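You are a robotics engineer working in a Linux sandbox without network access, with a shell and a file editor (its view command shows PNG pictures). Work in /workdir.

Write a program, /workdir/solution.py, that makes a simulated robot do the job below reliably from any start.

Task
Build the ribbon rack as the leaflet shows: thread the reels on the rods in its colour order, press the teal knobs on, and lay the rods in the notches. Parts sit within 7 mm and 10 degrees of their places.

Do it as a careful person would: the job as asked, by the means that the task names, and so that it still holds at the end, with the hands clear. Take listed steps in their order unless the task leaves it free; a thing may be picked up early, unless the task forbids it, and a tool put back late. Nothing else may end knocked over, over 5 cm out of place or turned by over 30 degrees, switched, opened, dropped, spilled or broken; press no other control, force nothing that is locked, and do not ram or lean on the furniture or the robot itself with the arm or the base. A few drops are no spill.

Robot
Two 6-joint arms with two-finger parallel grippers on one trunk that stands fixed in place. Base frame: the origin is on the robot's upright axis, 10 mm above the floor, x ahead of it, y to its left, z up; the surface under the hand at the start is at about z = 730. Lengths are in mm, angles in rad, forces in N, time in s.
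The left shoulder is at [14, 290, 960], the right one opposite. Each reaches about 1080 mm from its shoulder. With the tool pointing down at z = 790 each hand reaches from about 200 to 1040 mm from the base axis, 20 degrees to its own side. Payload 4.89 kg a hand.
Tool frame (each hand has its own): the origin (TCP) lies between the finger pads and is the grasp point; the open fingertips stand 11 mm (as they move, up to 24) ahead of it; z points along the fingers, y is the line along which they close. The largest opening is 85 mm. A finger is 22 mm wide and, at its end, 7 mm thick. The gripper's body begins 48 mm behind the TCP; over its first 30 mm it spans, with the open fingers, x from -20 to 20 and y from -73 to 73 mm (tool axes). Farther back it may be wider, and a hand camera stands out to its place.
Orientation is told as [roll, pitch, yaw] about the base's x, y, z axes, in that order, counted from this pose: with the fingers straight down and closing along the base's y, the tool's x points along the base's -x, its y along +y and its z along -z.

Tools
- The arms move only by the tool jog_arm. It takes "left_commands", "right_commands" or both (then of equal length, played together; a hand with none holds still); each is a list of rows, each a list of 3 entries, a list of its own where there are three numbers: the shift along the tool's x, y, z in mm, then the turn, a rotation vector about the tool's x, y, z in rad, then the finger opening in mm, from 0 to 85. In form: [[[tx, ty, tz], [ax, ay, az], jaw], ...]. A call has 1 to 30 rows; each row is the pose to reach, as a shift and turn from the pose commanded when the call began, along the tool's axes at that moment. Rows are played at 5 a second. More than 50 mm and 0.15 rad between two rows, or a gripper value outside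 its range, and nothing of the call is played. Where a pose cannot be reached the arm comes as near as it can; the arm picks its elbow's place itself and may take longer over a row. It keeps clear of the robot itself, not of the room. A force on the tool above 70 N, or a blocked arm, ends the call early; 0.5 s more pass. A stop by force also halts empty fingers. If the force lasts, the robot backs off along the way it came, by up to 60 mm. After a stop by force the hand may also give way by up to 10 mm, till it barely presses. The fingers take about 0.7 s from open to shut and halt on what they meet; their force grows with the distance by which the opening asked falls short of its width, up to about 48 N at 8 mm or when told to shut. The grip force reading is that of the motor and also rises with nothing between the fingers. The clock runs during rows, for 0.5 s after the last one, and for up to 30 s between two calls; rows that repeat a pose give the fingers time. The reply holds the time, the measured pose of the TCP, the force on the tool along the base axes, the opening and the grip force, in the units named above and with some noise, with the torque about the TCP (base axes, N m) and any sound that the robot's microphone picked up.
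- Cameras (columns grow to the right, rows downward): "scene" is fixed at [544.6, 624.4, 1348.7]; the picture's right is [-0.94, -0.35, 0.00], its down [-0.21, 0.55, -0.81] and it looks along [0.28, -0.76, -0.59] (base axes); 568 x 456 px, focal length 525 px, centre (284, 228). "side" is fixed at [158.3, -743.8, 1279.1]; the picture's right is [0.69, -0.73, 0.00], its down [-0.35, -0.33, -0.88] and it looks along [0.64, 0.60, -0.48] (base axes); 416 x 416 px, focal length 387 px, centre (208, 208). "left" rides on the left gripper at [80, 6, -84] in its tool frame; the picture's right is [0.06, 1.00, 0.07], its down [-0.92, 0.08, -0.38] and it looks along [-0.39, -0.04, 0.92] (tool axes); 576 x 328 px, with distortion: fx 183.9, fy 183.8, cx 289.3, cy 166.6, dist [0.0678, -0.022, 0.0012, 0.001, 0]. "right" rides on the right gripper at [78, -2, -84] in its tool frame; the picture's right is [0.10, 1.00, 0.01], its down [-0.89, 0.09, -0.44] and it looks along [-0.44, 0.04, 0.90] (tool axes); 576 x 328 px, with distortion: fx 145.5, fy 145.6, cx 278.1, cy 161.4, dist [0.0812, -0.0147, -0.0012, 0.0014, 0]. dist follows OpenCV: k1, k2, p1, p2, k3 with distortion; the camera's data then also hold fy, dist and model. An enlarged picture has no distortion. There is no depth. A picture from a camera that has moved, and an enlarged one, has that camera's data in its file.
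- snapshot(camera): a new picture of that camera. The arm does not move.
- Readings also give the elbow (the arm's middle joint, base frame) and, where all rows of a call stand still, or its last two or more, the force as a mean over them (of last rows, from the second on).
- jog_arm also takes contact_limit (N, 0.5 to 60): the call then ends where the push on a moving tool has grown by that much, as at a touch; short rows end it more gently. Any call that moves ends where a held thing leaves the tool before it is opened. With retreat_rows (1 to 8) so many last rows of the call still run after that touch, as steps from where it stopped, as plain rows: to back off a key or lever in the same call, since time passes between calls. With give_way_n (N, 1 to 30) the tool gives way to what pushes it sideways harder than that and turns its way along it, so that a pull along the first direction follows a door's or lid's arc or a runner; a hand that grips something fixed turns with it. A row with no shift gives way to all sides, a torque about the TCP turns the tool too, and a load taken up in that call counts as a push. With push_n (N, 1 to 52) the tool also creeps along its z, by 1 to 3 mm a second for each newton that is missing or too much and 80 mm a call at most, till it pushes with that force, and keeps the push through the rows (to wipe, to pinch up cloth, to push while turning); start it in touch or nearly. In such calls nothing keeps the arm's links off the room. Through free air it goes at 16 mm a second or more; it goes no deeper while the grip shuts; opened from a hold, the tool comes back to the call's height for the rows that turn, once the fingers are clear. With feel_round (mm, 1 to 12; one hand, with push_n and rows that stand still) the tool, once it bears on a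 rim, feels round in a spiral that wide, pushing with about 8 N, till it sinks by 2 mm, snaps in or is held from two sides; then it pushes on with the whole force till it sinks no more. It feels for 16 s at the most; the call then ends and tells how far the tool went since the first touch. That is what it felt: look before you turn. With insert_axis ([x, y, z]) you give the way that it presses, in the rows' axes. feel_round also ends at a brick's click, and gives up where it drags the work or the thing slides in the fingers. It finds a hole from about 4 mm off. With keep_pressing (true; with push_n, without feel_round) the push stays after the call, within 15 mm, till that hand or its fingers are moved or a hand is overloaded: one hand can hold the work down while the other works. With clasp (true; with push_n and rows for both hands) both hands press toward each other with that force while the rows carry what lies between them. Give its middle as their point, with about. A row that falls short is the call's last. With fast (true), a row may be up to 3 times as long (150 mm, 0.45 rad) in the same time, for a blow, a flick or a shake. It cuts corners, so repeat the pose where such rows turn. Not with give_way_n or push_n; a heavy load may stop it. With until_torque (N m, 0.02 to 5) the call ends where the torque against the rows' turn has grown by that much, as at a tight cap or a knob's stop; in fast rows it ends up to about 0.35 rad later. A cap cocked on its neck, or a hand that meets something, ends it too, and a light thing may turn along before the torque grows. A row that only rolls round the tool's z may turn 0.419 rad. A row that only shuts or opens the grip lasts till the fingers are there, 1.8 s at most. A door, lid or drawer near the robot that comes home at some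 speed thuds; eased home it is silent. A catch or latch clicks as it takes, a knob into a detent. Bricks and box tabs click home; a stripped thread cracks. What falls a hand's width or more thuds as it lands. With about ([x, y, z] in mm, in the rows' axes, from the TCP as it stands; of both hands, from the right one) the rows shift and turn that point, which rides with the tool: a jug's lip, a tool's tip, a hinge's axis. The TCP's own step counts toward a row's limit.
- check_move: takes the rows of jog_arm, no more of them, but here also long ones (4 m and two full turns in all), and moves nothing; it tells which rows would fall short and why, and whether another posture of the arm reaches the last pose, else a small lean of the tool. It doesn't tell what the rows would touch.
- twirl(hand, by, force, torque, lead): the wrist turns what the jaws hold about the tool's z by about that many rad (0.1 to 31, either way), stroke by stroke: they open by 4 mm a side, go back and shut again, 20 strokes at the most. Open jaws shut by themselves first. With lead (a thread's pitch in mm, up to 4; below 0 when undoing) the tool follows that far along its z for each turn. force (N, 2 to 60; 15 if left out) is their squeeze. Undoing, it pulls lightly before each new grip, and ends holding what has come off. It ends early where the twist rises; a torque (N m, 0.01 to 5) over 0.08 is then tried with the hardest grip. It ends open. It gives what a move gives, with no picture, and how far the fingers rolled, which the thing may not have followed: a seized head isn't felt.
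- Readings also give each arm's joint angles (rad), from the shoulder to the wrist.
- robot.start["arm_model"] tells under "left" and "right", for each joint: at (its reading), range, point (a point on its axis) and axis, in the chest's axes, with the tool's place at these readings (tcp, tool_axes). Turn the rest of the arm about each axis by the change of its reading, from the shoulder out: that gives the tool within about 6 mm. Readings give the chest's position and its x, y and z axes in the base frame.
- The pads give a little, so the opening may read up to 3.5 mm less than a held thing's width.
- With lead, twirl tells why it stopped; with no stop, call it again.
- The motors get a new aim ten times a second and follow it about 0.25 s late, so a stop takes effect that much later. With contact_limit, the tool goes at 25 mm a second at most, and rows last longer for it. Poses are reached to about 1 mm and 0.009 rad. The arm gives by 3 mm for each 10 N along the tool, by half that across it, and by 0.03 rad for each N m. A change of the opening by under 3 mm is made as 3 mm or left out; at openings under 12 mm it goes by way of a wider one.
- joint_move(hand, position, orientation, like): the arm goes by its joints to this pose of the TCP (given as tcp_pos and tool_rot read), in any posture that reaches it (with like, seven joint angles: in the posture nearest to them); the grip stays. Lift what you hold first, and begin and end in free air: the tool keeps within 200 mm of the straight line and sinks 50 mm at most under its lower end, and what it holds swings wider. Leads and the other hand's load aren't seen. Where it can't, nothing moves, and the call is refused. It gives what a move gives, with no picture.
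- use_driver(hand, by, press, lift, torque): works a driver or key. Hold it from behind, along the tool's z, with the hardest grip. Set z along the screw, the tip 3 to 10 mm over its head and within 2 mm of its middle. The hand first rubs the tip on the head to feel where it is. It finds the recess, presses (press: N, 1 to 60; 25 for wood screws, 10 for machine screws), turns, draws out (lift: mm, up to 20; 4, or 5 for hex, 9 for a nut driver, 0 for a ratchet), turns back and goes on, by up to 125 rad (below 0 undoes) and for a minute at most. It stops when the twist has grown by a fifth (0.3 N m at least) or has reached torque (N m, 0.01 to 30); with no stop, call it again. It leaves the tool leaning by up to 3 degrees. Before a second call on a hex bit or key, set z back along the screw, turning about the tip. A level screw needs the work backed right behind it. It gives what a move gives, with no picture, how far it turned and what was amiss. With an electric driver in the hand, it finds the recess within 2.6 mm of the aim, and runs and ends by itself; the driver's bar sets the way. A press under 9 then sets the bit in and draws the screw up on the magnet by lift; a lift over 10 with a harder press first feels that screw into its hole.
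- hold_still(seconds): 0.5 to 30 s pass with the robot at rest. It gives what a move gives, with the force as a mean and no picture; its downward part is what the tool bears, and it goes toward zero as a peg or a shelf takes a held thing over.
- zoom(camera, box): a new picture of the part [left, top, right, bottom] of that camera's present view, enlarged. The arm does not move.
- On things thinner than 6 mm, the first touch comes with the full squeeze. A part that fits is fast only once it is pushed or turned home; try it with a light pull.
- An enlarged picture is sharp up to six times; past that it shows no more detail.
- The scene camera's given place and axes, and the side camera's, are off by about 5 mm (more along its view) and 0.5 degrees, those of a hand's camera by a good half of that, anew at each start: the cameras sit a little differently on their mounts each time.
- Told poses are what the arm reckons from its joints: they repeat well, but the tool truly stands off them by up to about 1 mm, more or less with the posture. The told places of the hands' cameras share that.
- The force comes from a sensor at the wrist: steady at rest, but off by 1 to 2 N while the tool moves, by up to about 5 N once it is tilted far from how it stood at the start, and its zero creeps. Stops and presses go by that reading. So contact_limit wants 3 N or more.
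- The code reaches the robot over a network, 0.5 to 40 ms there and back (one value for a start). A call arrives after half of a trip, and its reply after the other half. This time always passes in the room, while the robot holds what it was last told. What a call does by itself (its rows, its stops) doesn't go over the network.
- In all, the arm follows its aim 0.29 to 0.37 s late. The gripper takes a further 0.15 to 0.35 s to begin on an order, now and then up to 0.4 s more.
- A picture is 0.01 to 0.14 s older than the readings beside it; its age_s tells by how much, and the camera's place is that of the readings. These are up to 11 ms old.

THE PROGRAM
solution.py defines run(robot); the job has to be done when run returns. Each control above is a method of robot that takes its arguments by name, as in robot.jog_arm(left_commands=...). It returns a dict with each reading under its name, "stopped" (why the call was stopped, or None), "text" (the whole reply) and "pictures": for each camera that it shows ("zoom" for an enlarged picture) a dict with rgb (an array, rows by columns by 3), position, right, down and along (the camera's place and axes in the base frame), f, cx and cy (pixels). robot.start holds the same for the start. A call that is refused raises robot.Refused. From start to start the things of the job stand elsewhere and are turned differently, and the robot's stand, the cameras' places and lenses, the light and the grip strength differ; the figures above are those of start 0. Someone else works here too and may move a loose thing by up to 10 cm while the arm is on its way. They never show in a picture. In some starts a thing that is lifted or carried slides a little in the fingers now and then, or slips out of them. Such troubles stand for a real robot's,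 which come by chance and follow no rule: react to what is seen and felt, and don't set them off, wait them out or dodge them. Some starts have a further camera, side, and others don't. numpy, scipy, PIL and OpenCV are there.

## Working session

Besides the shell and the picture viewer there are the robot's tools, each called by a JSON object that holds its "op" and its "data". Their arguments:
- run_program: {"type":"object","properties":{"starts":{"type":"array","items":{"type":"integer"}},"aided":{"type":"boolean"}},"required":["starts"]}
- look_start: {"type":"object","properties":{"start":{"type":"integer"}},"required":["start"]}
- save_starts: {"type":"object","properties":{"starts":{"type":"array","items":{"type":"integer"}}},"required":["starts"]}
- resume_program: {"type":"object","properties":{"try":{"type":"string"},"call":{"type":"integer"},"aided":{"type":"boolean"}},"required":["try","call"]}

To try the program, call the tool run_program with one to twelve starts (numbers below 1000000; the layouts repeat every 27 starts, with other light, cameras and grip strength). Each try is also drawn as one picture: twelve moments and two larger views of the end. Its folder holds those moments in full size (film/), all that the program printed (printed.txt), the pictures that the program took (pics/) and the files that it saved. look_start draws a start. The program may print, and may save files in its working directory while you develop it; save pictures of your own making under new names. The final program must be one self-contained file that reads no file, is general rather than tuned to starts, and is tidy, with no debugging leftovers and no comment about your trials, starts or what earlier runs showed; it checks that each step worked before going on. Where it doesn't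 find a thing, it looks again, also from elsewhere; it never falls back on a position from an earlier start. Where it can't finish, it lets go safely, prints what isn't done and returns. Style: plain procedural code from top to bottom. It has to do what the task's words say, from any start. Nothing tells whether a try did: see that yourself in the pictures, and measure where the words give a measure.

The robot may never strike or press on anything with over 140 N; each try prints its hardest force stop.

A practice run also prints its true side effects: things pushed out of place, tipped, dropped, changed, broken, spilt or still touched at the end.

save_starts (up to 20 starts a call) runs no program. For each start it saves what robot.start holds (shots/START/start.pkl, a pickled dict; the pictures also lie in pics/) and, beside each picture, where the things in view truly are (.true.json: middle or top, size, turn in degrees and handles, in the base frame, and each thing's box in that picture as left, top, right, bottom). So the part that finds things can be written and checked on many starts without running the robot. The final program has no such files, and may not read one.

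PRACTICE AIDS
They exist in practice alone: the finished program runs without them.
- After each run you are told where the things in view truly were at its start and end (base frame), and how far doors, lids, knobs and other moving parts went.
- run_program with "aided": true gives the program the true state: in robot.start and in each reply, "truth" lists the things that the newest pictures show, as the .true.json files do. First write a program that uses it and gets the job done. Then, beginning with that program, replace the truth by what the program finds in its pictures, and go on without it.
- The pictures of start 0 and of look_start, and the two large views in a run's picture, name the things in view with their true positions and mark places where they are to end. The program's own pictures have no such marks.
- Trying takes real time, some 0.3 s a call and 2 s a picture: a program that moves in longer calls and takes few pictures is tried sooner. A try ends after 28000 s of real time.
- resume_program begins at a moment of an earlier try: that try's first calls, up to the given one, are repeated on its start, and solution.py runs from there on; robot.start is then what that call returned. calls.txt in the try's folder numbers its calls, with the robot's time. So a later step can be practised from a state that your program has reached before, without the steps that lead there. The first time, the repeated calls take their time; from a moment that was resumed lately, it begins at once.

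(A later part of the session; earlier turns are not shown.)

```bash
cd /workdir && wc -l src/*.py && cat build.sh && cat src/a_head.py src/b_geom.py src/c_see.py
```

```text
   66 src/a_head.py
  109 src/b_geom.py
  245 src/c_see.py
  145 src/d_find.py
  100 src/e_arm.py
   80 src/f_move.py
  188 src/g_survey.py
  178 src/h_plan.py
  295 src/i_hand.py
  157 src/j_steps.py
   51 src/z_main.py
 1614 total
#!/bin/bash
# usage: build.sh [main file] ; FINAL=1 strips debug lines
cd /workdir
main=${1:-src/z_main.py}
if [ -n "$FINAL" ]; then cat src/[a-y]_*.py $main | grep -v '# dbg' > solution.py
else cat src/[a-y]_*.py dbg.py $main > solution.py; fi
python -m py_compile solution.py && wc -l solution.py
"""Build the ribbon rack: sides into the base, reels onto the rods, knobs on, rods into the notches."""
import itertools

import cv2
import numpy as np
from scipy import ndimage
from scipy.optimize import least_squares, linear_sum_assignment
from scipy.spatial import cKDTree
from scipy.spatial.transform import Rotation

HANDS = ("left", "right")
OTHER = {"left": "right", "right": "left"}
OUTWARD = {"left": 1, "right": -1}
X, Y, Z = np.eye(3)
FINGERS_DOWN = np.diag([-1.0, 1.0, -1.0])


def rectangle(x0, x1, y0, y1, z):
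    return [(x0, y0, z), (x1, y0, z), (x1, y1, z), (x0, y1, z)]


def reel_shape(radius):
    return {"drums": [(radius, -8.8, 8.8)], "pitch": 3, "finish": "any",
            "circles": [(r, z) for r in (5.9, 9.45, radius - 3.05, radius) for z in (-8.8, 8.8)],
            "spots": [((radius / 2 + 3.2) * np.cos(k), (radius / 2 + 3.2) * np.sin(k), 8.8) for k in range(25)]}


# The kit's proportions in mm. Its actual size is measured as one factor, job["scale"].
SIDE_OUTLINE = [(-70, 0), (-70, 50.3), (-64, 56.3), (-47, 56.3), (-44, 53.3), (-44, 32.8), (-28, 32.8), (-28, 53.3),
                (-25, 56.3), (-8, 56.3), (13, 91.3), (25, 91.3), (28, 88.3), (28, 67.8), (44, 67.8), (44, 88.3),
                (47, 91.3), (64, 91.3), (70, 85.3), (70, 0), (40, 0), (40, -14), (-40, -14), (-40, 0)]
SHAPES = {
    "ribbon": reel_shape(25),
    "twine": reel_shape(20),
    "rod": {"drums": [(16, 0, 12), (7.1, 12, 25.3), (12, 25.3, 28.3), (4.9, 28.3, 147.5)], "pitch": 2.5,
            "circles": [(15.7, 0.5), (15.7, 12), (12, 25.3), (12, 28.3), (3.2, 150)],
            "finish": "wood", "spots": [(0, 0, z) for z in range(5, 145, 10)]},
    "knob": {"drums": [(12, 0, 3), (7.5, 3, 16), (16, 16.3, 27.7)], "pitch": 2,
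             "circles": [(5.2, 0), (12, 0), (12, 3), (15.7, 16.3), (15.7, 27.7)],
             "finish": "teal", "spots": rectangle(-7, 7, -7, 7, 22)},
    "side": {"plates": [(SIDE_OUTLINE, 4)], "pitch": 4,
             "loops": [[(x, y, z) for y, z in SIDE_OUTLINE] for x in (-4, 4)] + [[(-4, y, z), (4, y, z)] for y, z in SIDE_OUTLINE],
             "finish": "wood", "spots": [(0, y, z) for y in (-57, -15, 15, 57) for z in (20, 45)]},
    "base": {"blocks": [((-85, -75, -18), (85, 75, 0))], "pitch": 4,
             "loops": [rectangle(-85, 85, -75, 75, 0), rectangle(-40, 40, -75, -57.6, 0),
                       rectangle(60.6, 69.4, -40.5, 40.5, 0), rectangle(-69.4, -60.6, -40.5, 40.5, 0)],
             "finish": "pink", "spots": [(x, y, 0) for x in range(-35, 36, 10) for y in (-71, -61)]},
    "board": {"blocks": [((-121, -204, -8), (121, 123, 0)), ((-40, 66, 0), (40, 94, 10.5))], "drums": [(23, 0, 7.5)],
              "circles": [(17.5, 7.5), (23, 7.5)], "loops": [rectangle(-121, 121, -204, 123, 0)], "pitch": 5,
              "finish": "wood", "spots": rectangle(-100, 100, -180, 100, 0) + rectangle(-50, 50, -100, 30, 0)},
    "leaflet": {"blocks": [((-200, -10, -150), (200, 292, 0))], "pitch": 4,
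                "loops": [rectangle(-200, 200, 0, 289, 0), rectangle(71.3, 183, 10.8, 108.8, 0),
                          rectangle(90.5, 163.7, 67.6, 99, 0), rectangle(90.5, 163.7, 23.5, 49, 0)],
                "finish": "print", "spots": rectangle(80, 175, 55, 62, 0)},
}
COLLAR, REEL, KNOB_SEAT, ROD_TIP = 28.2, 18.0, 138.5, 150.0
SLOTS = [(-65, 0, 0), (65, 0, 0)]
NOTCHES = {"ribbon": (-83.3, 36, 75.1), "twine": (-83.3, -36, 40.1)}
LEAFLET_ROWS = {"ribbon": (71.6, 95), "twine": (27.5, 45)}
TABLE_HALF_WIDTH = 680
WHOLE_TABLE = np.array([(370, 1150), (-680, 680)])
CARD = {"ribbon": (225, 225, 220), "twine": (215, 179, 134)}
COLOURS = {"red": (224, 81, 92), "pink": (230, 163, 187), "yellow": (230, 207, 84),
           "green": (127, 200, 162), "blue": (114, 167, 216), "purple": (170, 139, 210)}
Trouble = RuntimeError
job = {}


# ---------------------------------------------------------------- frames and shapes

def unit(v):
    return v / np.maximum(np.linalg.norm(v, axis=-1, keepdims=True), 1e-9)


def length(v):
    return np.linalg.norm(v, axis=-1)


def turn(vector):
    return cv2.Rodrigues(np.asarray(vector, float))[0]


def turn_vector(axes):
    return Rotation.from_matrix(axes).as_rotvec()


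def frame(place=(0, 0, 0), axes=np.eye(3)):
    pose = np.eye(4)
    pose[:3, :3], pose[:3, 3] = axes, place
    return pose


def inverse(pose):
    return frame(-pose[:3, :3].T @ pose[:3, 3], pose[:3, :3].T)


def carry(pose, points):
    return np.asarray(points, float) @ pose[:3, :3].T + pose[:3, 3]


def shifted(pose, by):
    return frame(pose[:3, 3] + by, pose[:3, :3])


def swing(start, end):
    """The smallest rotation that takes one direction to another."""
    axis = np.cross(start, end)
    if length(axis) < 1e-6:
        return np.eye(3) if start @ end > 0 else turn(np.pi * unit(np.cross(start, [0.6, 0.8, 0.1])))
    return turn(unit(axis) * np.arctan2(length(axis), start @ end))


def heading(angle):
    return np.stack([np.cos(angle), np.sin(angle), np.zeros_like(angle)], axis=-1)


def corner_distance(*overs):
    """Signed distance to a solid, from the overshoots along its independent directions."""
    overs = np.stack(overs, axis=-1)
    return length(np.maximum(overs, 0)) + np.minimum(overs.max(-1), 0)


def outline_distance(outline, points):
    start = np.asarray(outline, float)
    run = np.roll(start, -1, axis=0) - start
    u, v = points[..., :1] - start[:, 0], points[..., 1:] - start[:, 1]
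    along = np.clip((u * run[:, 0] + v * run[:, 1]) / (run ** 2).sum(1), 0, 1)
    near = np.sqrt(((u - along * run[:, 0]) ** 2 + (v - along * run[:, 1]) ** 2).min(-1))
    crossed = ((v < 0) != (v < run[:, 1])) & ((u * run[:, 1] < v * run[:, 0]) == (run[:, 1] > 0))
    return np.where(crossed.sum(-1) % 2, -near, near)


def solid_distance(shape, points):
    """Signed distance of points, given in the shape's own frame, from its surface."""
    x, y, z = np.moveaxis(points, -1, 0)
    gaps = [np.full(x.shape, np.inf)]
    for radius, low, high in shape.get("drums", []) + shape.get("bulk", []):
        gaps.append(corner_distance(np.hypot(x, y) - radius, np.maximum(low - z, z - high)))
    for low, high in shape.get("blocks", ()):
        gaps.append(corner_distance(*np.moveaxis(np.maximum(low - points, points - high), -1, 0)))
    for outline, half in shape.get("plates", ()):
        gaps.append(corner_distance(outline_distance(outline, points[..., 1:]), np.abs(x) - half))
    if "balls" in shape:
        gaps.append((length(points[..., None, :] - shape["balls"][:, :3]) - shape["balls"][:, 3]).min(-1))
    return np.min(gaps, axis=0)


def shape_edges(shape, pitch, eye=Z):
    """Points along a shape's edges and along its round flanks as the eye sees them, and their directions."""
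    points, ways, lines = [np.empty((0, 3))], [np.empty((0, 3))], []
    for radius, z in shape.get("circles", ()):
        angles = np.linspace(0, 2 * np.pi, max(16, int(6.3 * radius / pitch)), endpoint=False)
        points.append(radius * heading(angles) + z * Z)
        ways.append(heading(angles + np.pi / 2))
    for loop in shape.get("loops", ()):
        lines += zip(np.array(loop, float), np.roll(loop, -1, axis=0))
    for radius, low, high in shape.get("drums", ()):
        angles = np.arange(4) * np.pi / 2
        if length(eye[:2]) > radius:
            angles = np.arctan2(eye[1], eye[0]) + np.arccos(radius / length(eye[:2])) * np.array([-1, 1])
        lines += [(radius * heading(a) + low * Z, radius * heading(a) + high * Z) for a in angles]
    for start, end in lines:
        count = int(length(end - start) / pitch)
        points.append(start + np.outer((np.arange(count) + 0.5) / max(count, 1), end - start))
        ways.append(np.tile(unit(end - start), (count, 1)))
    return np.vstack(points), np.vstack(ways)


def hidden_by(shape, points, eye):
    """Which points the shape hides from the eye, all in the shape's frame. A plate's face isn't seen at a glancing angle."""
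    if "plates" in shape and abs(eye[0]) < 0.15 * length(eye):
        eye = eye * [0, 1, 1]
    steps = np.array([0.7, 1.5, 2.5, 4, 6, 8, 10, 12, 14, 17, 20, 24, 28, 33, 39, 46, 54, 63, 74, 90])
    sight = points[:, None] + unit(eye - points)[:, None] * steps[:, None]
    return (solid_distance(shape, sight) < -0.1).any(1)


# ---------------------------------------------------------------- pictures

def told_camera(picture):
    axes = np.column_stack([picture["right"], picture["down"], picture["along"]])
    return frame(picture["position"], Rotation.from_matrix(axes).as_matrix())


def camera_of(view):
    return view["told"] @ job["camera_fix"][view["hand"]]


def project(view, points):
    local = carry(inverse(camera_of(view)), points)
    return local[..., :2] / np.maximum(local[..., 2:], 1e-3) * view["f"] + view["centre"]


def rays(view, pixels):
    local = np.concatenate([(pixels - view["centre"]) / view["f"], np.ones_like(pixels[..., :1])], axis=-1)
    return local @ camera_of(view)[:3, :3].T


def in_view(view, pixels):
    rows, columns = view["valid"].shape
    u, v = np.clip(pixels[..., 0], 0, columns - 1), np.clip(pixels[..., 1], 0, rows - 1)
    return view["valid"][v.astype(int), u.astype(int)]


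def colours_at(view, points):
    pixels = project(view, points)
    pixels = np.round(pixels[in_view(view, pixels)]).astype(int)
    return view["rgb"][pixels[:, 1], pixels[:, 0]].astype(float)


def has_finish(colours, finish):
    r, g, b = np.moveaxis(np.asarray(colours, float), -1, 0)
    return {"wood": (b < 0.88 * r) & (b < g) & (g < 1.03 * r), "pink": (r > 1.04 * g) & (b > 0.84 * g),
            "teal": (g > 1.2 * r) & (b > 0.8 * g) & (b < 1.25 * g), "print": r > 0.9 * g, "any": r >= 0}[finish]


def edge_key(pixels, angles):
    """Place and direction of an edge as one point, so that near means alike in both."""
    return np.column_stack([pixels, 4 * np.cos(2 * angles), 4 * np.sin(2 * angles)])


def make_view(hand, picture, valid=None):
    """A picture together with its colour edges, located to a fraction of a pixel."""
    rgb = picture["rgb"]
    valid = np.ones(rgb.shape[:2], bool) if valid is None else valid
    valid = ndimage.binary_erosion(valid, iterations=3)
    soft = np.log(cv2.GaussianBlur(rgb.astype(np.float32), (0, 0), 0.9) + 50)
    du, dv = (cv2.Scharr(soft, cv2.CV_32F, *order) / 32 for order in ((1, 0), (0, 1)))
    uu, uv, vv = (du * du).sum(2), (du * dv).sum(2), (dv * dv).sum(2)
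    strength = np.sqrt((uu + vv + np.hypot(uu - vv, 2 * uv)) / 2)
    grain = max(0.012, 3.0 * np.percentile(strength[valid], 30))
    v, u = np.nonzero(valid & (strength > np.maximum(grain, 0.2 * cv2.dilate(strength, np.ones((7, 7))))))
    across = np.arctan2(2 * uv[v, u], (uu - vv)[v, u]) / 2
    step = heading(across)[:, :2]
    pixels = np.column_stack([u, v]).astype(float)
    before, after = (ndimage.map_coordinates(strength, (pixels + k * step).T[::-1], order=1) for k in (-1, 1))
    peak = strength[v, u]
    crest = (peak > before) & (peak >= after) & (2 * peak - before - after > 0.12 * peak)
    pixels += step * ((after - before) / np.maximum(2 * (2 * peak - before - after), 1e-9))[:, None]
    pixels, angles = pixels[crest], across[crest] + np.pi / 2
    return {"hand": hand, "told": told_camera(picture), "f": picture["f"], "rgb": rgb, "valid": valid,
            "centre": np.array([picture["cx"], picture["cy"]]) - 0.5, "pixels": pixels, "angles": angles,
            "tree": cKDTree(edge_key(pixels, angles))}


def stitch(hand, tiles):
    """One wide view from enlarged pictures that were taken from the same place."""
    f = min(tile["f"] for tile in tiles)
    spans = np.array([[(np.array(corner) - [t["cx"], t["cy"]]) / t["f"] for corner in ((0, 0), t["rgb"].shape[1::-1])]
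                      for t in tiles])
    centre = -spans.min((0, 1)) * f
    size = tuple((spans.max((0, 1)) * f + centre).astype(int))
    total, weight = np.zeros(size[::-1] + (3,), np.float32), np.zeros(size[::-1], np.float32)
    for tile in tiles:
        k = f / tile["f"]
        warp = np.array([[k, 0, centre[0] - 0.5 - k * (tile["cx"] - 0.5)], [0, k, centre[1] - 0.5 - k * (tile["cy"] - 0.5)]])
        inner = np.pad(np.ones(np.array(tile["rgb"].shape[:2]) - 4, np.uint8), 2)
        share = cv2.warpAffine(cv2.distanceTransform(inner, cv2.DIST_L1, 3), warp, size)
        image = cv2.warpAffine(tile["rgb"].astype(np.float32), warp, size, flags=cv2.INTER_CUBIC)
        both = (share > 0.5) & (weight > 0.5)
        if both.any():
            image *= np.median((total[both].sum(1) / weight[both] + 1) / (image[both].sum(1) + 1))
        total += image * share[..., None]
        weight += share
    rgb = np.clip(total / np.maximum(weight, 1e-3)[..., None], 0, None).astype(np.uint16)
    return make_view(hand, dict(tiles[0], rgb=rgb, f=f, cx=centre[0], cy=centre[1]), weight > 0.5)


# ---------------------------------------------------------------- fitting shapes to edges

def new_thing(kind):
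    size = np.full(3, 1.0 if kind == "leaflet" else job["scale"])
    return {"kind": kind, "name": kind, "shape": SHAPES[kind], "pose": None, "size": size, "match": 0.0}


def points_of(thing, points):
    return carry(thing["pose"], np.asarray(points) * thing["size"])


def own_points(thing, points):
    return carry(inverse(thing["pose"]), points) / thing["size"]


def outline_of(thing):
    if "outline" not in thing["shape"]:
        thing["shape"]["outline"] = shape_edges(thing["shape"], 6)[0]
    return points_of(thing, thing["shape"]["outline"])


def middle_of(thing):
    points = own_points(thing, outline_of(thing))
    return points_of(thing, (points.min(0) + points.max(0)) / 2)


def rod_shape(reels, knob):
    """The shape of a rod with reels, which have some play, and perhaps the knob on it. Its core is what has none."""
    radius, top = reels[0]["shape"]["drums"][0][0], COLLAR + REEL * len(reels)
    stack, rims = [(radius, COLLAR, top)], [(radius, COLLAR), (radius, top), (radius - 3.05, top), (9.45, top)]
    drums, circles = SHAPES["rod"]["drums"], SHAPES["rod"]["circles"]
    core = {"drums": [(4.9, top, 147.5)], "circles": circles[-1:], "pitch": 1}
    if knob:
        drums = drums[:-1] + [(radius, low + KNOB_SEAT, high + KNOB_SEAT) for radius, low, high in SHAPES["knob"]["drums"]]
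        circles = circles[:-1] + [(radius, z + KNOB_SEAT) for radius, z in SHAPES["knob"]["circles"]]
        core = {"drums": drums, "bulk": stack, "circles": circles, "pitch": 2}
    return {"drums": drums + stack, "circles": circles + rims, "pitch": 2.5, "play": 0.4, "core": core,
            "finish": "any", "spots": SHAPES["rod"]["spots"]}


def distance_to(thing, points):
    return solid_distance(thing["shape"], own_points(thing, points)) * thing["size"][0]


def without(view, things):
    """The view less the parts that these things cover."""
    valid = view["valid"].astype(np.uint8)
    for thing in things:
        if thing["pose"] is not None:
            points = outline_of(thing)
            points = points[carry(inverse(camera_of(view)), points)[:, 2] > 20]
            if len(points):
                cv2.fillConvexPoly(valid, cv2.convexHull(project(view, points).astype(np.int32)), 0)
    return dict(view, valid=valid > 0)


def unhidden(view, thing, extra=()):
    """The view less the spots where other things hide the edges of this one."""
    eye, valid = camera_of(view)[:3, 3], view["valid"].astype(np.uint8)
    points = points_of(thing, visible_edges(thing, view)[0])
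    hidden, ranges = np.zeros(len(points), bool), length(eye - points)
    for other in placed_things([thing["name"]]) + list(extra):
        open_rays, along = np.nonzero(~hidden)[0], np.full(len(points), 3.0)
        for _ in range(16):
            if len(open_rays):
                gaps = distance_to(other, (points + (eye - points) * (along / ranges)[:, None])[open_rays])
                hidden[open_rays] = gaps < 0.2
                along[open_rays] += np.maximum(gaps, 2)
                open_rays = np.nonzero(~hidden & (along < ranges))[0]
    for pixel, radius in zip(project(view, points[hidden]).astype(int), 1.8 * view["f"] / ranges[hidden]):
        cv2.circle(valid, pixel.tolist(), int(radius), 0, -1)
    return dict(view, valid=valid > 0)


def colour_of(thing, views, spots):
    colours = np.vstack([colours_at(view, points_of(thing, spots)) for view in views])
    return np.median(colours, axis=0) if len(colours) else np.zeros(3)


def tint(colour):
    """A colour without its brightness."""
    logs = np.log(np.asarray(colour, float) + 10)
    return logs - logs.mean(-1, keepdims=True)


def reel_tint(reel, views):
    """The tint of a reel's label as it would be in white light, judged against the bare card round its hole."""
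    hub = 7.7 * heading(np.arange(25.0)) + 8.8 * Z
    tints = [tint(colour_of(reel, [view], reel["shape"]["spots"])) - tint(colour_of(reel, [view], hub))
             for view in views if own_points(reel, camera_of(view)[:3, 3])[2] > 30]
    return np.median(tints or [np.zeros(3)], axis=0) + tint(CARD[reel["kind"]])


def visible_edges(thing, view):
    """The edge points of a thing that a view should show, in the frame of its shape."""
    eye = own_points(thing, camera_of(view)[:3, 3])
    points, ways = shape_edges(thing["shape"], thing["shape"]["pitch"], eye)
    keep = in_view(view, project(view, points_of(thing, points))) & (length(np.cross(ways, unit(eye - points))) > 0.15)
    keep[keep] = ~hidden_by(thing["shape"], points[keep], eye)
    return points[keep], ways[keep]


def match_edges(view, points, ways):
    """For each edge point: the normal of the sight plane through the nearest like edge, and its distance off it."""
    pixels = project(view, points)
    run = project(view, points + 0.1 * ways) - pixels
    angles = np.arctan2(run[:, 1], run[:, 0])
    eye = camera_of(view)[:3, 3]
    if not len(view["pixels"]):
        return np.zeros_like(points), np.zeros(len(points)), np.full(len(points), 1e3), np.ones(len(points))
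    _, nearest = view["tree"].query(edge_key(pixels, angles))
    normals = unit(np.cross(rays(view, view["pixels"][nearest]), ways))
    off = ((points - eye) * normals).sum(1)
    pixel = (points - eye) @ camera_of(view)[:3, 2] / view["f"]
    apart = np.maximum(np.abs(off), (length(view["pixels"][nearest] - pixels) - 1) * pixel)
    apart[np.abs(np.sin(view["angles"][nearest] - angles)) > 0.4] = 1e3
    return normals, off, apart, pixel


def fit(thing, views, shift=5.0, rise=5.0, tilt=0.0, spin=0.1, grow=0.0, reach=3.0):
    """A copy of the thing, moved within the given freedoms until its edges lie on those in the views.

    Its "match" is the share of its edges that were found.
    """
    thing = dict(thing, match=0.0)
    stiffness = np.diag(1 / np.maximum([shift, shift, rise, tilt, tilt, spin, grow], 1e-5) ** 2)
    moved, rounds = np.zeros(7), int(5 + 3 * np.log(reach))
    fewest = 0.3 * len(shape_edges(thing["shape"], thing["shape"]["pitch"])[0])
    for count in range(rounds):
        if count in (0, rounds - 4):
            edges = [(view, *visible_edges(thing, view)) for view in views]
            edges = [entry for entry in edges if len(entry[1]) >= 20]
            views = [entry[0] for entry in edges]
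            if not edges:
                return dict(thing, match=0.0)
        place, axes = thing["pose"][:3, 3], thing["pose"][:3, :3]
        normal, pull, hits = stiffness.copy(), -stiffness @ moved, []
        for view, points, ways in edges:
            arms = points_of(thing, points) - place
            normals, off, apart, pixel = match_edges(view, place + arms, ways @ axes.T)
            fine = 0.5 * pixel + (0.15 if len(views) == 1 else 0.35) + thing["shape"].get("play", 0)
            weight = 0.2 / fine ** 2 / (1 + (apart / np.maximum(reach * 0.65 ** count, fine)) ** 2) ** 2
            rows = np.column_stack([normals, np.cross(arms, normals), (arms * normals).sum(1)])
            normal += rows.T @ (rows * weight[:, None])
            pull -= rows.T @ (weight * off)
            hits.append(apart < 1.3 * fine)
        step = np.linalg.solve(normal, pull)
        moved += step
        hits = np.concatenate(hits)
        thing.update(pose=frame(place + step[:3], turn(step[3:6]) @ axes),
                     size=thing["size"] * (1 + step[6]), match=hits.sum() / max(len(hits) + 8, fewest))
    return thing
```

```bash
cd /workdir && cat src/d_find.py src/g_survey.py
```

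```text
# ---------------------------------------------------------------- searching the table

def edge_slopes(view, finish):
    """For each edge beside such a finish: where its ray runs per mm of fall, and its class (12 headings, or upright)."""
    beside = view["pixels"] + np.multiply.outer([-2, 2], heading(view["angles"] + np.pi / 2)[:, :2])
    u, v = np.moveaxis(beside.round().astype(int), -1, 0)
    sight = rays(view, view["pixels"])
    ahead = rays(view, view["pixels"] + heading(view["angles"])[:, :2])
    falls = (sight[:, 2] < -0.2) & has_finish(view["rgb"][v, u], finish).any(0)
    slopes = sight[falls, :2] / -sight[falls, 2:]
    run = ahead[falls, :2] / -ahead[falls, 2:] - slopes
    angles = np.arctan2(run[:, 1], run[:, 0])
    upright = np.abs(np.sin(angles - np.arctan2(slopes[:, 1], slopes[:, 0]))) < 0.2
    classes = np.floor(angles * 12 / np.pi).astype(int)
    return (np.vstack([slopes, slopes, slopes[upright]]).astype(np.float32),
            np.concatenate([classes % 12, (classes + 1) % 12, np.full(upright.sum(), 12)]))


def edge_maps(views, slopes, grid, z):
    """How well the views agree that an edge of each class passes over each cell of the grid at this height."""
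    rows, columns = grid.shape[:2]
    cell = grid[1, 0, 0] - grid[0, 0, 0]
    total, cover = np.zeros((13, rows, columns), np.uint8), 2.0
    for view, (slope, classes) in zip(views, slopes):
        eye = camera_of(view)[:3, 3]
        i, j = (slope * np.float32((eye[2] - z) / cell) + np.float32((eye - grid[0, 0])[:2] / cell + 0.5)).astype(int).T
        inside = (i > 0) & (i < rows) & (j > 0) & (j < columns)
        total[classes[inside], i[inside], j[inside]] += 1
        cover = cover + in_view(view, project(view, grid[::4, ::4] + z * Z)).astype(np.float32)
    maps = total / cv2.resize(cover, (columns, rows))
    textures = [cv2.dilate(cv2.blur(layer, (11, 11)), np.ones((9, 9))) for layer in maps]
    return [np.maximum(cv2.GaussianBlur(layer, (0, 0), 0.8) - texture, -0.02) for layer, texture in zip(maps, textures)]


def likely_poses(thing, views, slopes, area, turns, count):
    """Votes and poses of the best places for a thing that keeps its height and lean, with its best turn at each."""
    cell = 2.0 if len(turns) == 1 else 3.0
    grid = np.stack(np.meshgrid(np.arange(*area[0], cell), np.arange(*area[1], cell), 0.0, indexing="ij"), -1)[:, :, 0]
    eye = own_points(thing, thing["pose"][:3, 3] + 1e4 * Z)
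    points, ways = shape_edges(thing["shape"], 2 * thing["shape"]["pitch"], eye)
    keep = ~hidden_by(thing["shape"], points, eye)
    points, ways = points_of(thing, points[keep]), ways[keep] @ thing["pose"][:3, :3].T
    upright, level = np.abs(ways[:, 2]) > 0.8, np.abs(ways[:, 2]) < 0.3
    top = points[:, 2].max()
    storeys = np.where(upright, 15 * np.ceil((top - points[:, 2]) / 15), 3 * np.round((top - points[:, 2]) / 3))
    rows, columns = grid.shape[:2]
    rim = int(length(points[:, :2]).max() / cell) + 2
    votes = np.zeros((len(turns), rows, columns), np.float32)
    for storey in np.unique(storeys[upright | level]):
        maps = [np.pad(layer, rim) for layer in edge_maps(views, slopes, grid, top - storey)]
        here = (upright | level) & (storeys == storey)
        for vote, angle in zip(votes, turns):
            offsets = np.round(points[here] @ turn(angle * Z).T / cell).astype(int) + rim
            classes = np.round((np.arctan2(ways[here, 1], ways[here, 0]) + angle) * 12 / np.pi).astype(int) % 12
            for (i, j, _), layer in zip(offsets, np.where(upright[here], 12, classes)):
                vote += maps[layer][i:i + rows, j:j + columns]
    best = votes.max(0)
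    peaks = np.argwhere(best == ndimage.maximum_filter(best, min(rim, 25)))
    peaks = peaks[np.argsort(-best[tuple(peaks.T)])[:count]]
    return [(best[i, j] / len(points), frame(grid[i, j], turn(turns[votes[:, i, j].argmax()] * Z)) @ thing["pose"])
            for i, j in peaks]


def resting_poses(thing, fallen):
    """The ways a thing lies on a surface at the origin: as it is laid out, or after falling over."""
    s, kind = thing["size"][0], thing["kind"]
    if kind in CARD:
        ways = [(thing["shape"]["drums"][0][0], 90)] if fallen else [(8.8, 0)]
    elif kind == "rod" and thing.get("reels"):
        ways = [(thing["reels"][0]["shape"]["drums"][0][0] - 1, 90)] if fallen else [(0, 0)]
    elif fallen:
        ways = {"knob": [(16, 90), (12, 76), (28, 180)], "rod": [(17, 94), (16, 85)], "side": [(4, 90), (4, -90)]}.get(kind, [])
    elif kind == "leaflet":
        return [frame(8 * Z, turn(-np.pi / 2 * Z) @ turn(np.pi / 3 * X))]
    else:
        ways = [({"knob": 0, "rod": 0, "side": 14, "base": 18, "board": 8}[kind], 0)]
    return [frame(height * s * Z, turn(np.radians(lean) * Y)) for height, lean in ways]


def overlaps(thing, other):
    if "board" in (thing["kind"], other["kind"]):
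        return thing["kind"] == other["kind"] and length(middle_of(thing) - middle_of(other)) < 200
    return distance_to(other, middle_of(thing)) < -1 or length(middle_of(thing) - middle_of(other)) < 18


def best_fit(guesses, views, **freedoms):
    return max((fit(guess, views, **freedoms) for guess in guesses), key=lambda thing: thing["match"])


def fit_core(thing, view, slides, **freedoms):
    """A loaded rod, set right by the wood and the knob alone, which may have slid so far within the reels."""
    if "core" not in thing["shape"]:
        return thing
    guesses = [dict(thing, shape=thing["shape"]["core"], pose=thing["pose"] @ frame(slide * Z)) for slide in slides]
    core = best_fit(guesses, [view], reach=1.5, **freedoms)
    note("  core", core["match"], (core["pose"] - thing["pose"])[:3, 3])  # dbg
    return dict(thing, pose=core["pose"]) if core["match"] > 0.45 else thing


def nearest_views(thing, views, share=0.5):
    showing = [view for view in views if in_view(view, project(view, outline_of(thing))).mean() > share]
    return sorted(showing, key=lambda view: length(camera_of(view)[:3, 3] - middle_of(thing)))[:6]


def settle_guess(guess, views):
    """Fit a rough guess. One that matches half is tried again from a little aside, or leaning."""
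    kind, views = guess["kind"], nearest_views(guess, views)
    may_lean = len(views) > 1 and kind not in ("base", "board", "leaflet")
    freedoms = dict(shift=15, rise=15, tilt=0.2 * may_lean, grow=0.03 * (kind == "leaflet"))
    thing = fit(guess, views, reach=4, **freedoms)
    if 0.3 < thing["match"] < 0.75 and len(views) > 1:
        nudges = [frame(5 * way) for way in (X, -X, Y, -Y)]
        if kind in CARD:
            nudges = [frame(8 * Z, turn(0.25 * way)) @ frame(-8 * Z) for way in (X, -X, Y, -Y)]
        thing = best_fit([thing] + [dict(thing, pose=thing["pose"] @ nudge) for nudge in nudges], views, **freedoms)
    if thing["match"] > 0.45 and may_lean:
        thing = fit(thing, views, reach=2, **freedoms)
    if not views or not has_finish(colour_of(thing, views, thing["shape"]["spots"]), thing["shape"]["finish"]):
        thing["match"] *= 0.5
    elif kind in CARD:
        if own_points(thing, camera_of(views[0])[:3, 3])[2] < 0:
            thing["pose"] = thing["pose"] @ frame(axes=turn(np.pi * X))
        thing["tint"] = reel_tint(thing, views)
    return thing


def search(thing, views, floors, count, fallen=False, area=WHOLE_TABLE):
    """Copies of the thing fitted wherever the views may show it on one of the floors, the best first."""
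    slopes = [edge_slopes(view, "wood" if thing["kind"] == "base" else thing["shape"]["finish"]) for view in views]
    guesses, found = [], []
    for rest, floor in itertools.product(resting_poses(thing, fallen), floors):
        turns = {"board": np.arange(0, 360, 2), "leaflet": np.arange(-40, 40, 1.5)}.get(thing["kind"], np.arange(0, 360, 4))
        if "loops" not in thing["shape"] and abs(rest[2, 2]) > 0.99:
            turns = [0.0]
        guesses += likely_poses(dict(thing, pose=shifted(rest, floor * Z)), views, slopes, area, np.radians(turns), count + 12)
    known = placed_things([thing["name"]])
    for _, pose in sorted(guesses, key=lambda guess: -guess[0]):
        guess = dict(thing, pose=pose)
        if not any(overlaps(guess, other) for other in known + [other for other in found if other["match"] > 0.75]):
            found.append(settle_guess(guess, views))
        if len(found) == count:
            break
    return sorted(found, key=lambda other: -other["match"])


# ---------------------------------------------------------------- taking stock

def distinct(found, least):
    """The finds that match at least so well and do not overlap a better one."""
    kept = []
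    for thing in sorted(found, key=lambda thing: -thing["match"]):
        if thing["match"] > least and not any(overlaps(thing, other) for other in kept):
            kept.append(thing)
    return kept


def calibrate(views):
    """Correct the told places of the hand cameras until all views agree on where the reels are."""
    marks, sightings = [], []
    for view in views:
        found = [reel for kind in CARD for reel in search(new_thing(kind), [view], [job["table"] + 10], 7)]
        for reel in distinct(found, 0.6):
            top = points_of(reel, 8.8 * Z)
            if all(length(mark - top) > 28 for mark in marks):
                marks.append(top)
            sightings.append((view, np.argmin(length(marks - top)), project(view, top)))

    def misses(values):
        for hand, fix in zip(HANDS, values[:12].reshape(2, 6)):
            job["camera_fix"][hand] = frame(fix[:3], turn(fix[3:] / 1000))
        places = values[12:].reshape(-1, 3)
        return np.concatenate([project(view, places[k]) - pixel for view, k, pixel in sightings]
                              + [values[:12] / 25, (places - marks).ravel() / 200])

    if len(sightings) < 20:
        raise Trouble("too few reels in sight")
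    result = least_squares(misses, np.concatenate([np.zeros(12), np.ravel(marks)]), loss="cauchy", f_scale=0.5, max_nfev=60)
    misses(result.x)
    note("calibrated", len(marks), len(sightings), np.median(np.abs(result.fun[:2 * len(sightings)])), result.x[:12])  # dbg


def measure_kit(views):
    """The size of the kit and the height of the table: roughly from the reels, then exactly from the base."""
    floors = job["table"] + np.array([4, 12, 20])
    reels = distinct([reel for kind in CARD for reel in search(new_thing(kind), views, floors, 4)], 0.45)
    reels = [fit(reel, views, tilt=0.2, grow=0.05) for reel in reels[:6]]
    if not reels:
        raise Trouble("no reel is in sight")
    job["scale"] = np.median([reel["size"][0] for reel in reels])
    floor = np.median([reel["pose"][2, 3] for reel in reels]) - 8.8 * job["scale"]
    base = fit(search(new_thing("base"), views, [floor - 8, floor], 4)[0], views, grow=0.05)
    if base["match"] < 0.55:
        raise Trouble("the base is not in sight")
    job.update(scale=base["size"][0], table=base["pose"][2, 3] - 18 * base["size"][0])
    note("kit", job["scale"] * 1000, job["table"], base["match"])  # dbg


def colour_gap(found, thing):
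    return length(found["tint"] - tint(COLOURS[thing["colour"]])) if "colour" in thing else 0.0


def find_alike(things, views, area):
    """Give poses to things of one shape: reels by their colours, the others by how well they match."""
    model, found = things[0], []
    floors = [job["table"]] if model["kind"] in ("board", "leaflet") else job["table"] + np.array([0, 8, 17])
    for fallen in (False, True):
        if len(distinct(found, 0.7)) < len(things):
            for size in np.arange(0.91, 1.1, 0.045) if model["kind"] == "leaflet" else [job["scale"]]:
                tried = search(dict(model, size=np.full(3, size)), views, floors, len(things) + 4, fallen, area)
                found += [other for other in tried if -5 < outline_of(other)[:, 2].min() - job["table"] < 32]
    found = distinct(found, 0.45 if model["kind"] in ("board", "leaflet") else 0.58)
    found = [other for other in found if not any(overlaps(other, known) for known in placed_things())]
    costs = np.array([[3 * colour_gap(other, thing) ** 2 - other["match"] for thing in things] for other in found])
    for i, j in zip(*linear_sum_assignment(costs.reshape(len(found), len(things)))):
        if colour_gap(found[i], things[j]) < 0.3:
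            things[j].update({key: found[i][key] for key in ("pose", "size", "match", "tint") if key in found[i]})


def take_stock(views, area=WHOLE_TABLE, doubted=None):
    """Find the parts in the area that are missing or have moved. Only the doubted one loses its place if it isn't seen."""
    former = {}
    for thing in placed_things():
        middle = middle_of(thing)[:2]
        if thing["kind"] not in ("board", "leaflet") and "seat" not in thing and all(middle > area[:, 0]) and all(middle < area[:, 1]):
            found = settle_guess(thing, [unhidden(view, thing) for view in nearest_views(thing, views)])
            if found["match"] > 0.6 and colour_gap(found, thing) < 0.3:
                relocate(thing, found["pose"])
            else:
                former[thing["name"]], thing["pose"] = thing["pose"], None
    missing = [thing for thing in job["things"] if thing["pose"] is None and thing is not job["held"].get("thing")]
    for _, alike in itertools.groupby(missing, key=lambda thing: id(thing["shape"])):
        tall = [thing for thing in placed_things() if thing["kind"] in ("side", "rod")]
        find_alike(list(alike), [without(view, tall) for view in views], area)
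    note("stock", [(t["name"], None if t["pose"] is None else (round(float(t["match"]), 2), t["pose"][:3, 3].round().tolist(), round(lean_of(t)))) for t in missing])  # dbg
    for thing in missing:
        relocate(thing, former.get(thing["name"]) if thing["pose"] is None and thing is not doubted else thing["pose"])


def relocate(thing, pose):
    """Note a new pose. What sits in the base goes with it."""
    thing["pose"] = pose
    for other in job["things"]:
        if "seat" in other and part("base")["pose"] is not None:
            other["pose"] = part("base")["pose"] @ other["seat"]


def list_kit():
    things = [dict(new_thing(kind), name=name) for kind, name in (
        ("base", "base"), ("board", "first board"), ("board", "second board"), ("leaflet", "leaflet"),
        ("side", "first side"), ("side", "second side"))]
    things += [dict(new_thing("rod"), name=f"{kind} rod", reels=[], knob=None) for kind in CARD]
    things += [dict(new_thing(kind), name=f"{colour} {kind} reel", colour=colour) for kind in CARD for colour in COLOURS]
    return things + [dict(new_thing("knob"), name=name) for name in ("first knob", "second knob")]


def part(name):
    return next(thing for thing in job["things"] if thing["name"] == name)


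def find_bench():
    """The frame of the work place: in the middle between the boards, with x toward the leaflet's back."""
    middle = (middle_of(part("first board")) + middle_of(part("second board"))) / 2
    left = -part("leaflet")["pose"][:3, 0]
    job["bench"] = frame(middle, np.column_stack([np.cross(left, Z), left, Z]))


def depth_points(hand, pictures):
    """Points in space on which two stereo pairs agree, from three pictures taken along the camera's rows."""
    view = make_view(hand, pictures[0])
    first = cv2.cvtColor(view["rgb"], cv2.COLOR_RGB2GRAY)
    pixels = np.stack(np.indices(first.shape)[::-1], axis=-1).astype(float)
    sight = rays(view, pixels)
    matcher = cv2.StereoSGBM_create(0, 96, 5, P1=200, P2=1200, uniquenessRatio=12, speckleWindowSize=60, speckleRange=1)
    nearness = []
    for picture in pictures[1:]:
        other = dict(view, told=told_camera(picture))
        there = project(other, camera_of(other)[:3, 3] + 1000 * sight).astype(np.float32)
        second = cv2.remap(cv2.cvtColor(picture["rgb"], cv2.COLOR_RGB2GRAY), there, None, cv2.INTER_LINEAR)
        baseline = (inverse(camera_of(view)) @ camera_of(other))[0, 3]
        way = 1 if baseline > 0 else -1
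        pair = [np.pad(image[:, ::way], ((0, 0), (96, 0))) for image in (first, second)]
        nearness.append(matcher.compute(*pair)[:, 96:][:, ::way] / 16 / view["f"] / max(abs(baseline), 1))
    rough, fine = nearness
    sure = (fine > 1 / 800) & (np.abs(rough - fine) < 0.06 * fine)
    sure = ndimage.binary_opening(sure, np.ones((5, 5))) & (cv2.blur(np.abs(cv2.Sobel(first, cv2.CV_32F, 1, 0)), (3, 3)) > 14)
    return camera_of(view)[:3, 3] + sight[sure] / fine[sure][:, None]


def map_clutter(points):
    """Keep the points of whatever else stands on the table, and fill in the room under them."""
    height = points[:, 2] - job["table"]
    cells, counts = np.unique(np.round(points[(height > 30) & (height < 320) & (points[:, 0] > 350)] / 12), axis=0, return_counts=True)
    points = 12 * cells[counts > 5]
    for thing in job["things"]:
        if thing["pose"] is not None:
            beneath = np.minimum(points, [np.inf, np.inf, job["table"] + 4]) if thing["kind"] == "board" else points
            points = points[distance_to(thing, beneath) > (5 if thing["kind"] == "board" else 40)]
    points = points[cKDTree(points).query_ball_point(points, 26, return_length=True) > 5]
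    filled = np.vstack([points - fall * Z for fall in range(0, 320, 12)])
    job["clutter"] = cKDTree(np.unique(filled[filled[:, 2] > job["table"]], axis=0))


def contrasts(colours):
    """How the tints of a set of colours differ from each other, whatever the light and however faint they are."""
    tints = tint(colours) - tint(colours).mean(0)
    return tints / max(np.linalg.norm(tints), 1e-6)


def read_row(drawing, view, kind):
    """The colours of one row of reels in the leaflet's drawing, from the rod's head on, or None if they are unclear."""
    cell = np.array(list(itertools.product(np.linspace(93.1, 100.1, 15), np.linspace(*LEAFLET_ROWS[kind], 30), [0])))
    seen = contrasts([colours_at(view, points_of(drawing, cell + 12.2 * k * X)).mean(0) for k in range(len(COLOURS))])
    known = dict(zip(COLOURS, contrasts(list(COLOURS.values()))))
    ranked = sorted((((seen - [known[name] for name in order]) ** 2).sum(), order) for order in itertools.permutations(COLOURS))
    return ranked[0][1] if ranked[0][0] < 0.5 * ranked[1][0] else None


def read_leaflet(views):
    """The colour order of each rod, as most of the views that show the drawing from above read it."""
    leaflet = part("leaflet")
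    drawing = dict(leaflet, shape={"loops": leaflet["shape"]["loops"][1:], "pitch": 3})
    guesses = [dict(drawing, pose=drawing["pose"] @ frame((x, y, 0))) for x in range(-16, 17, 4) for y in (-4, 0, 4)]
    drawing = best_fit(guesses, nearest_views(drawing, views, 0.99)[:3], shift=8, rise=8, spin=0.01, grow=0.02)
    for kind in CARD:
        orders = [read_row(drawing, view, kind) for view in nearest_views(drawing, views, 0.99)]
        orders = [order for order in orders if order]
        order = max(orders, key=orders.count, default=None)
        note("leaflet", drawing["match"], kind, order, orders.count(order), len(orders))  # dbg
        if orders.count(order) <= max(1, len(orders) / 2):
            raise Trouble("the leaflet can't be read")
        part(f"{kind} rod")["order"] = [f"{colour} {kind} reel" for colour in order]
```

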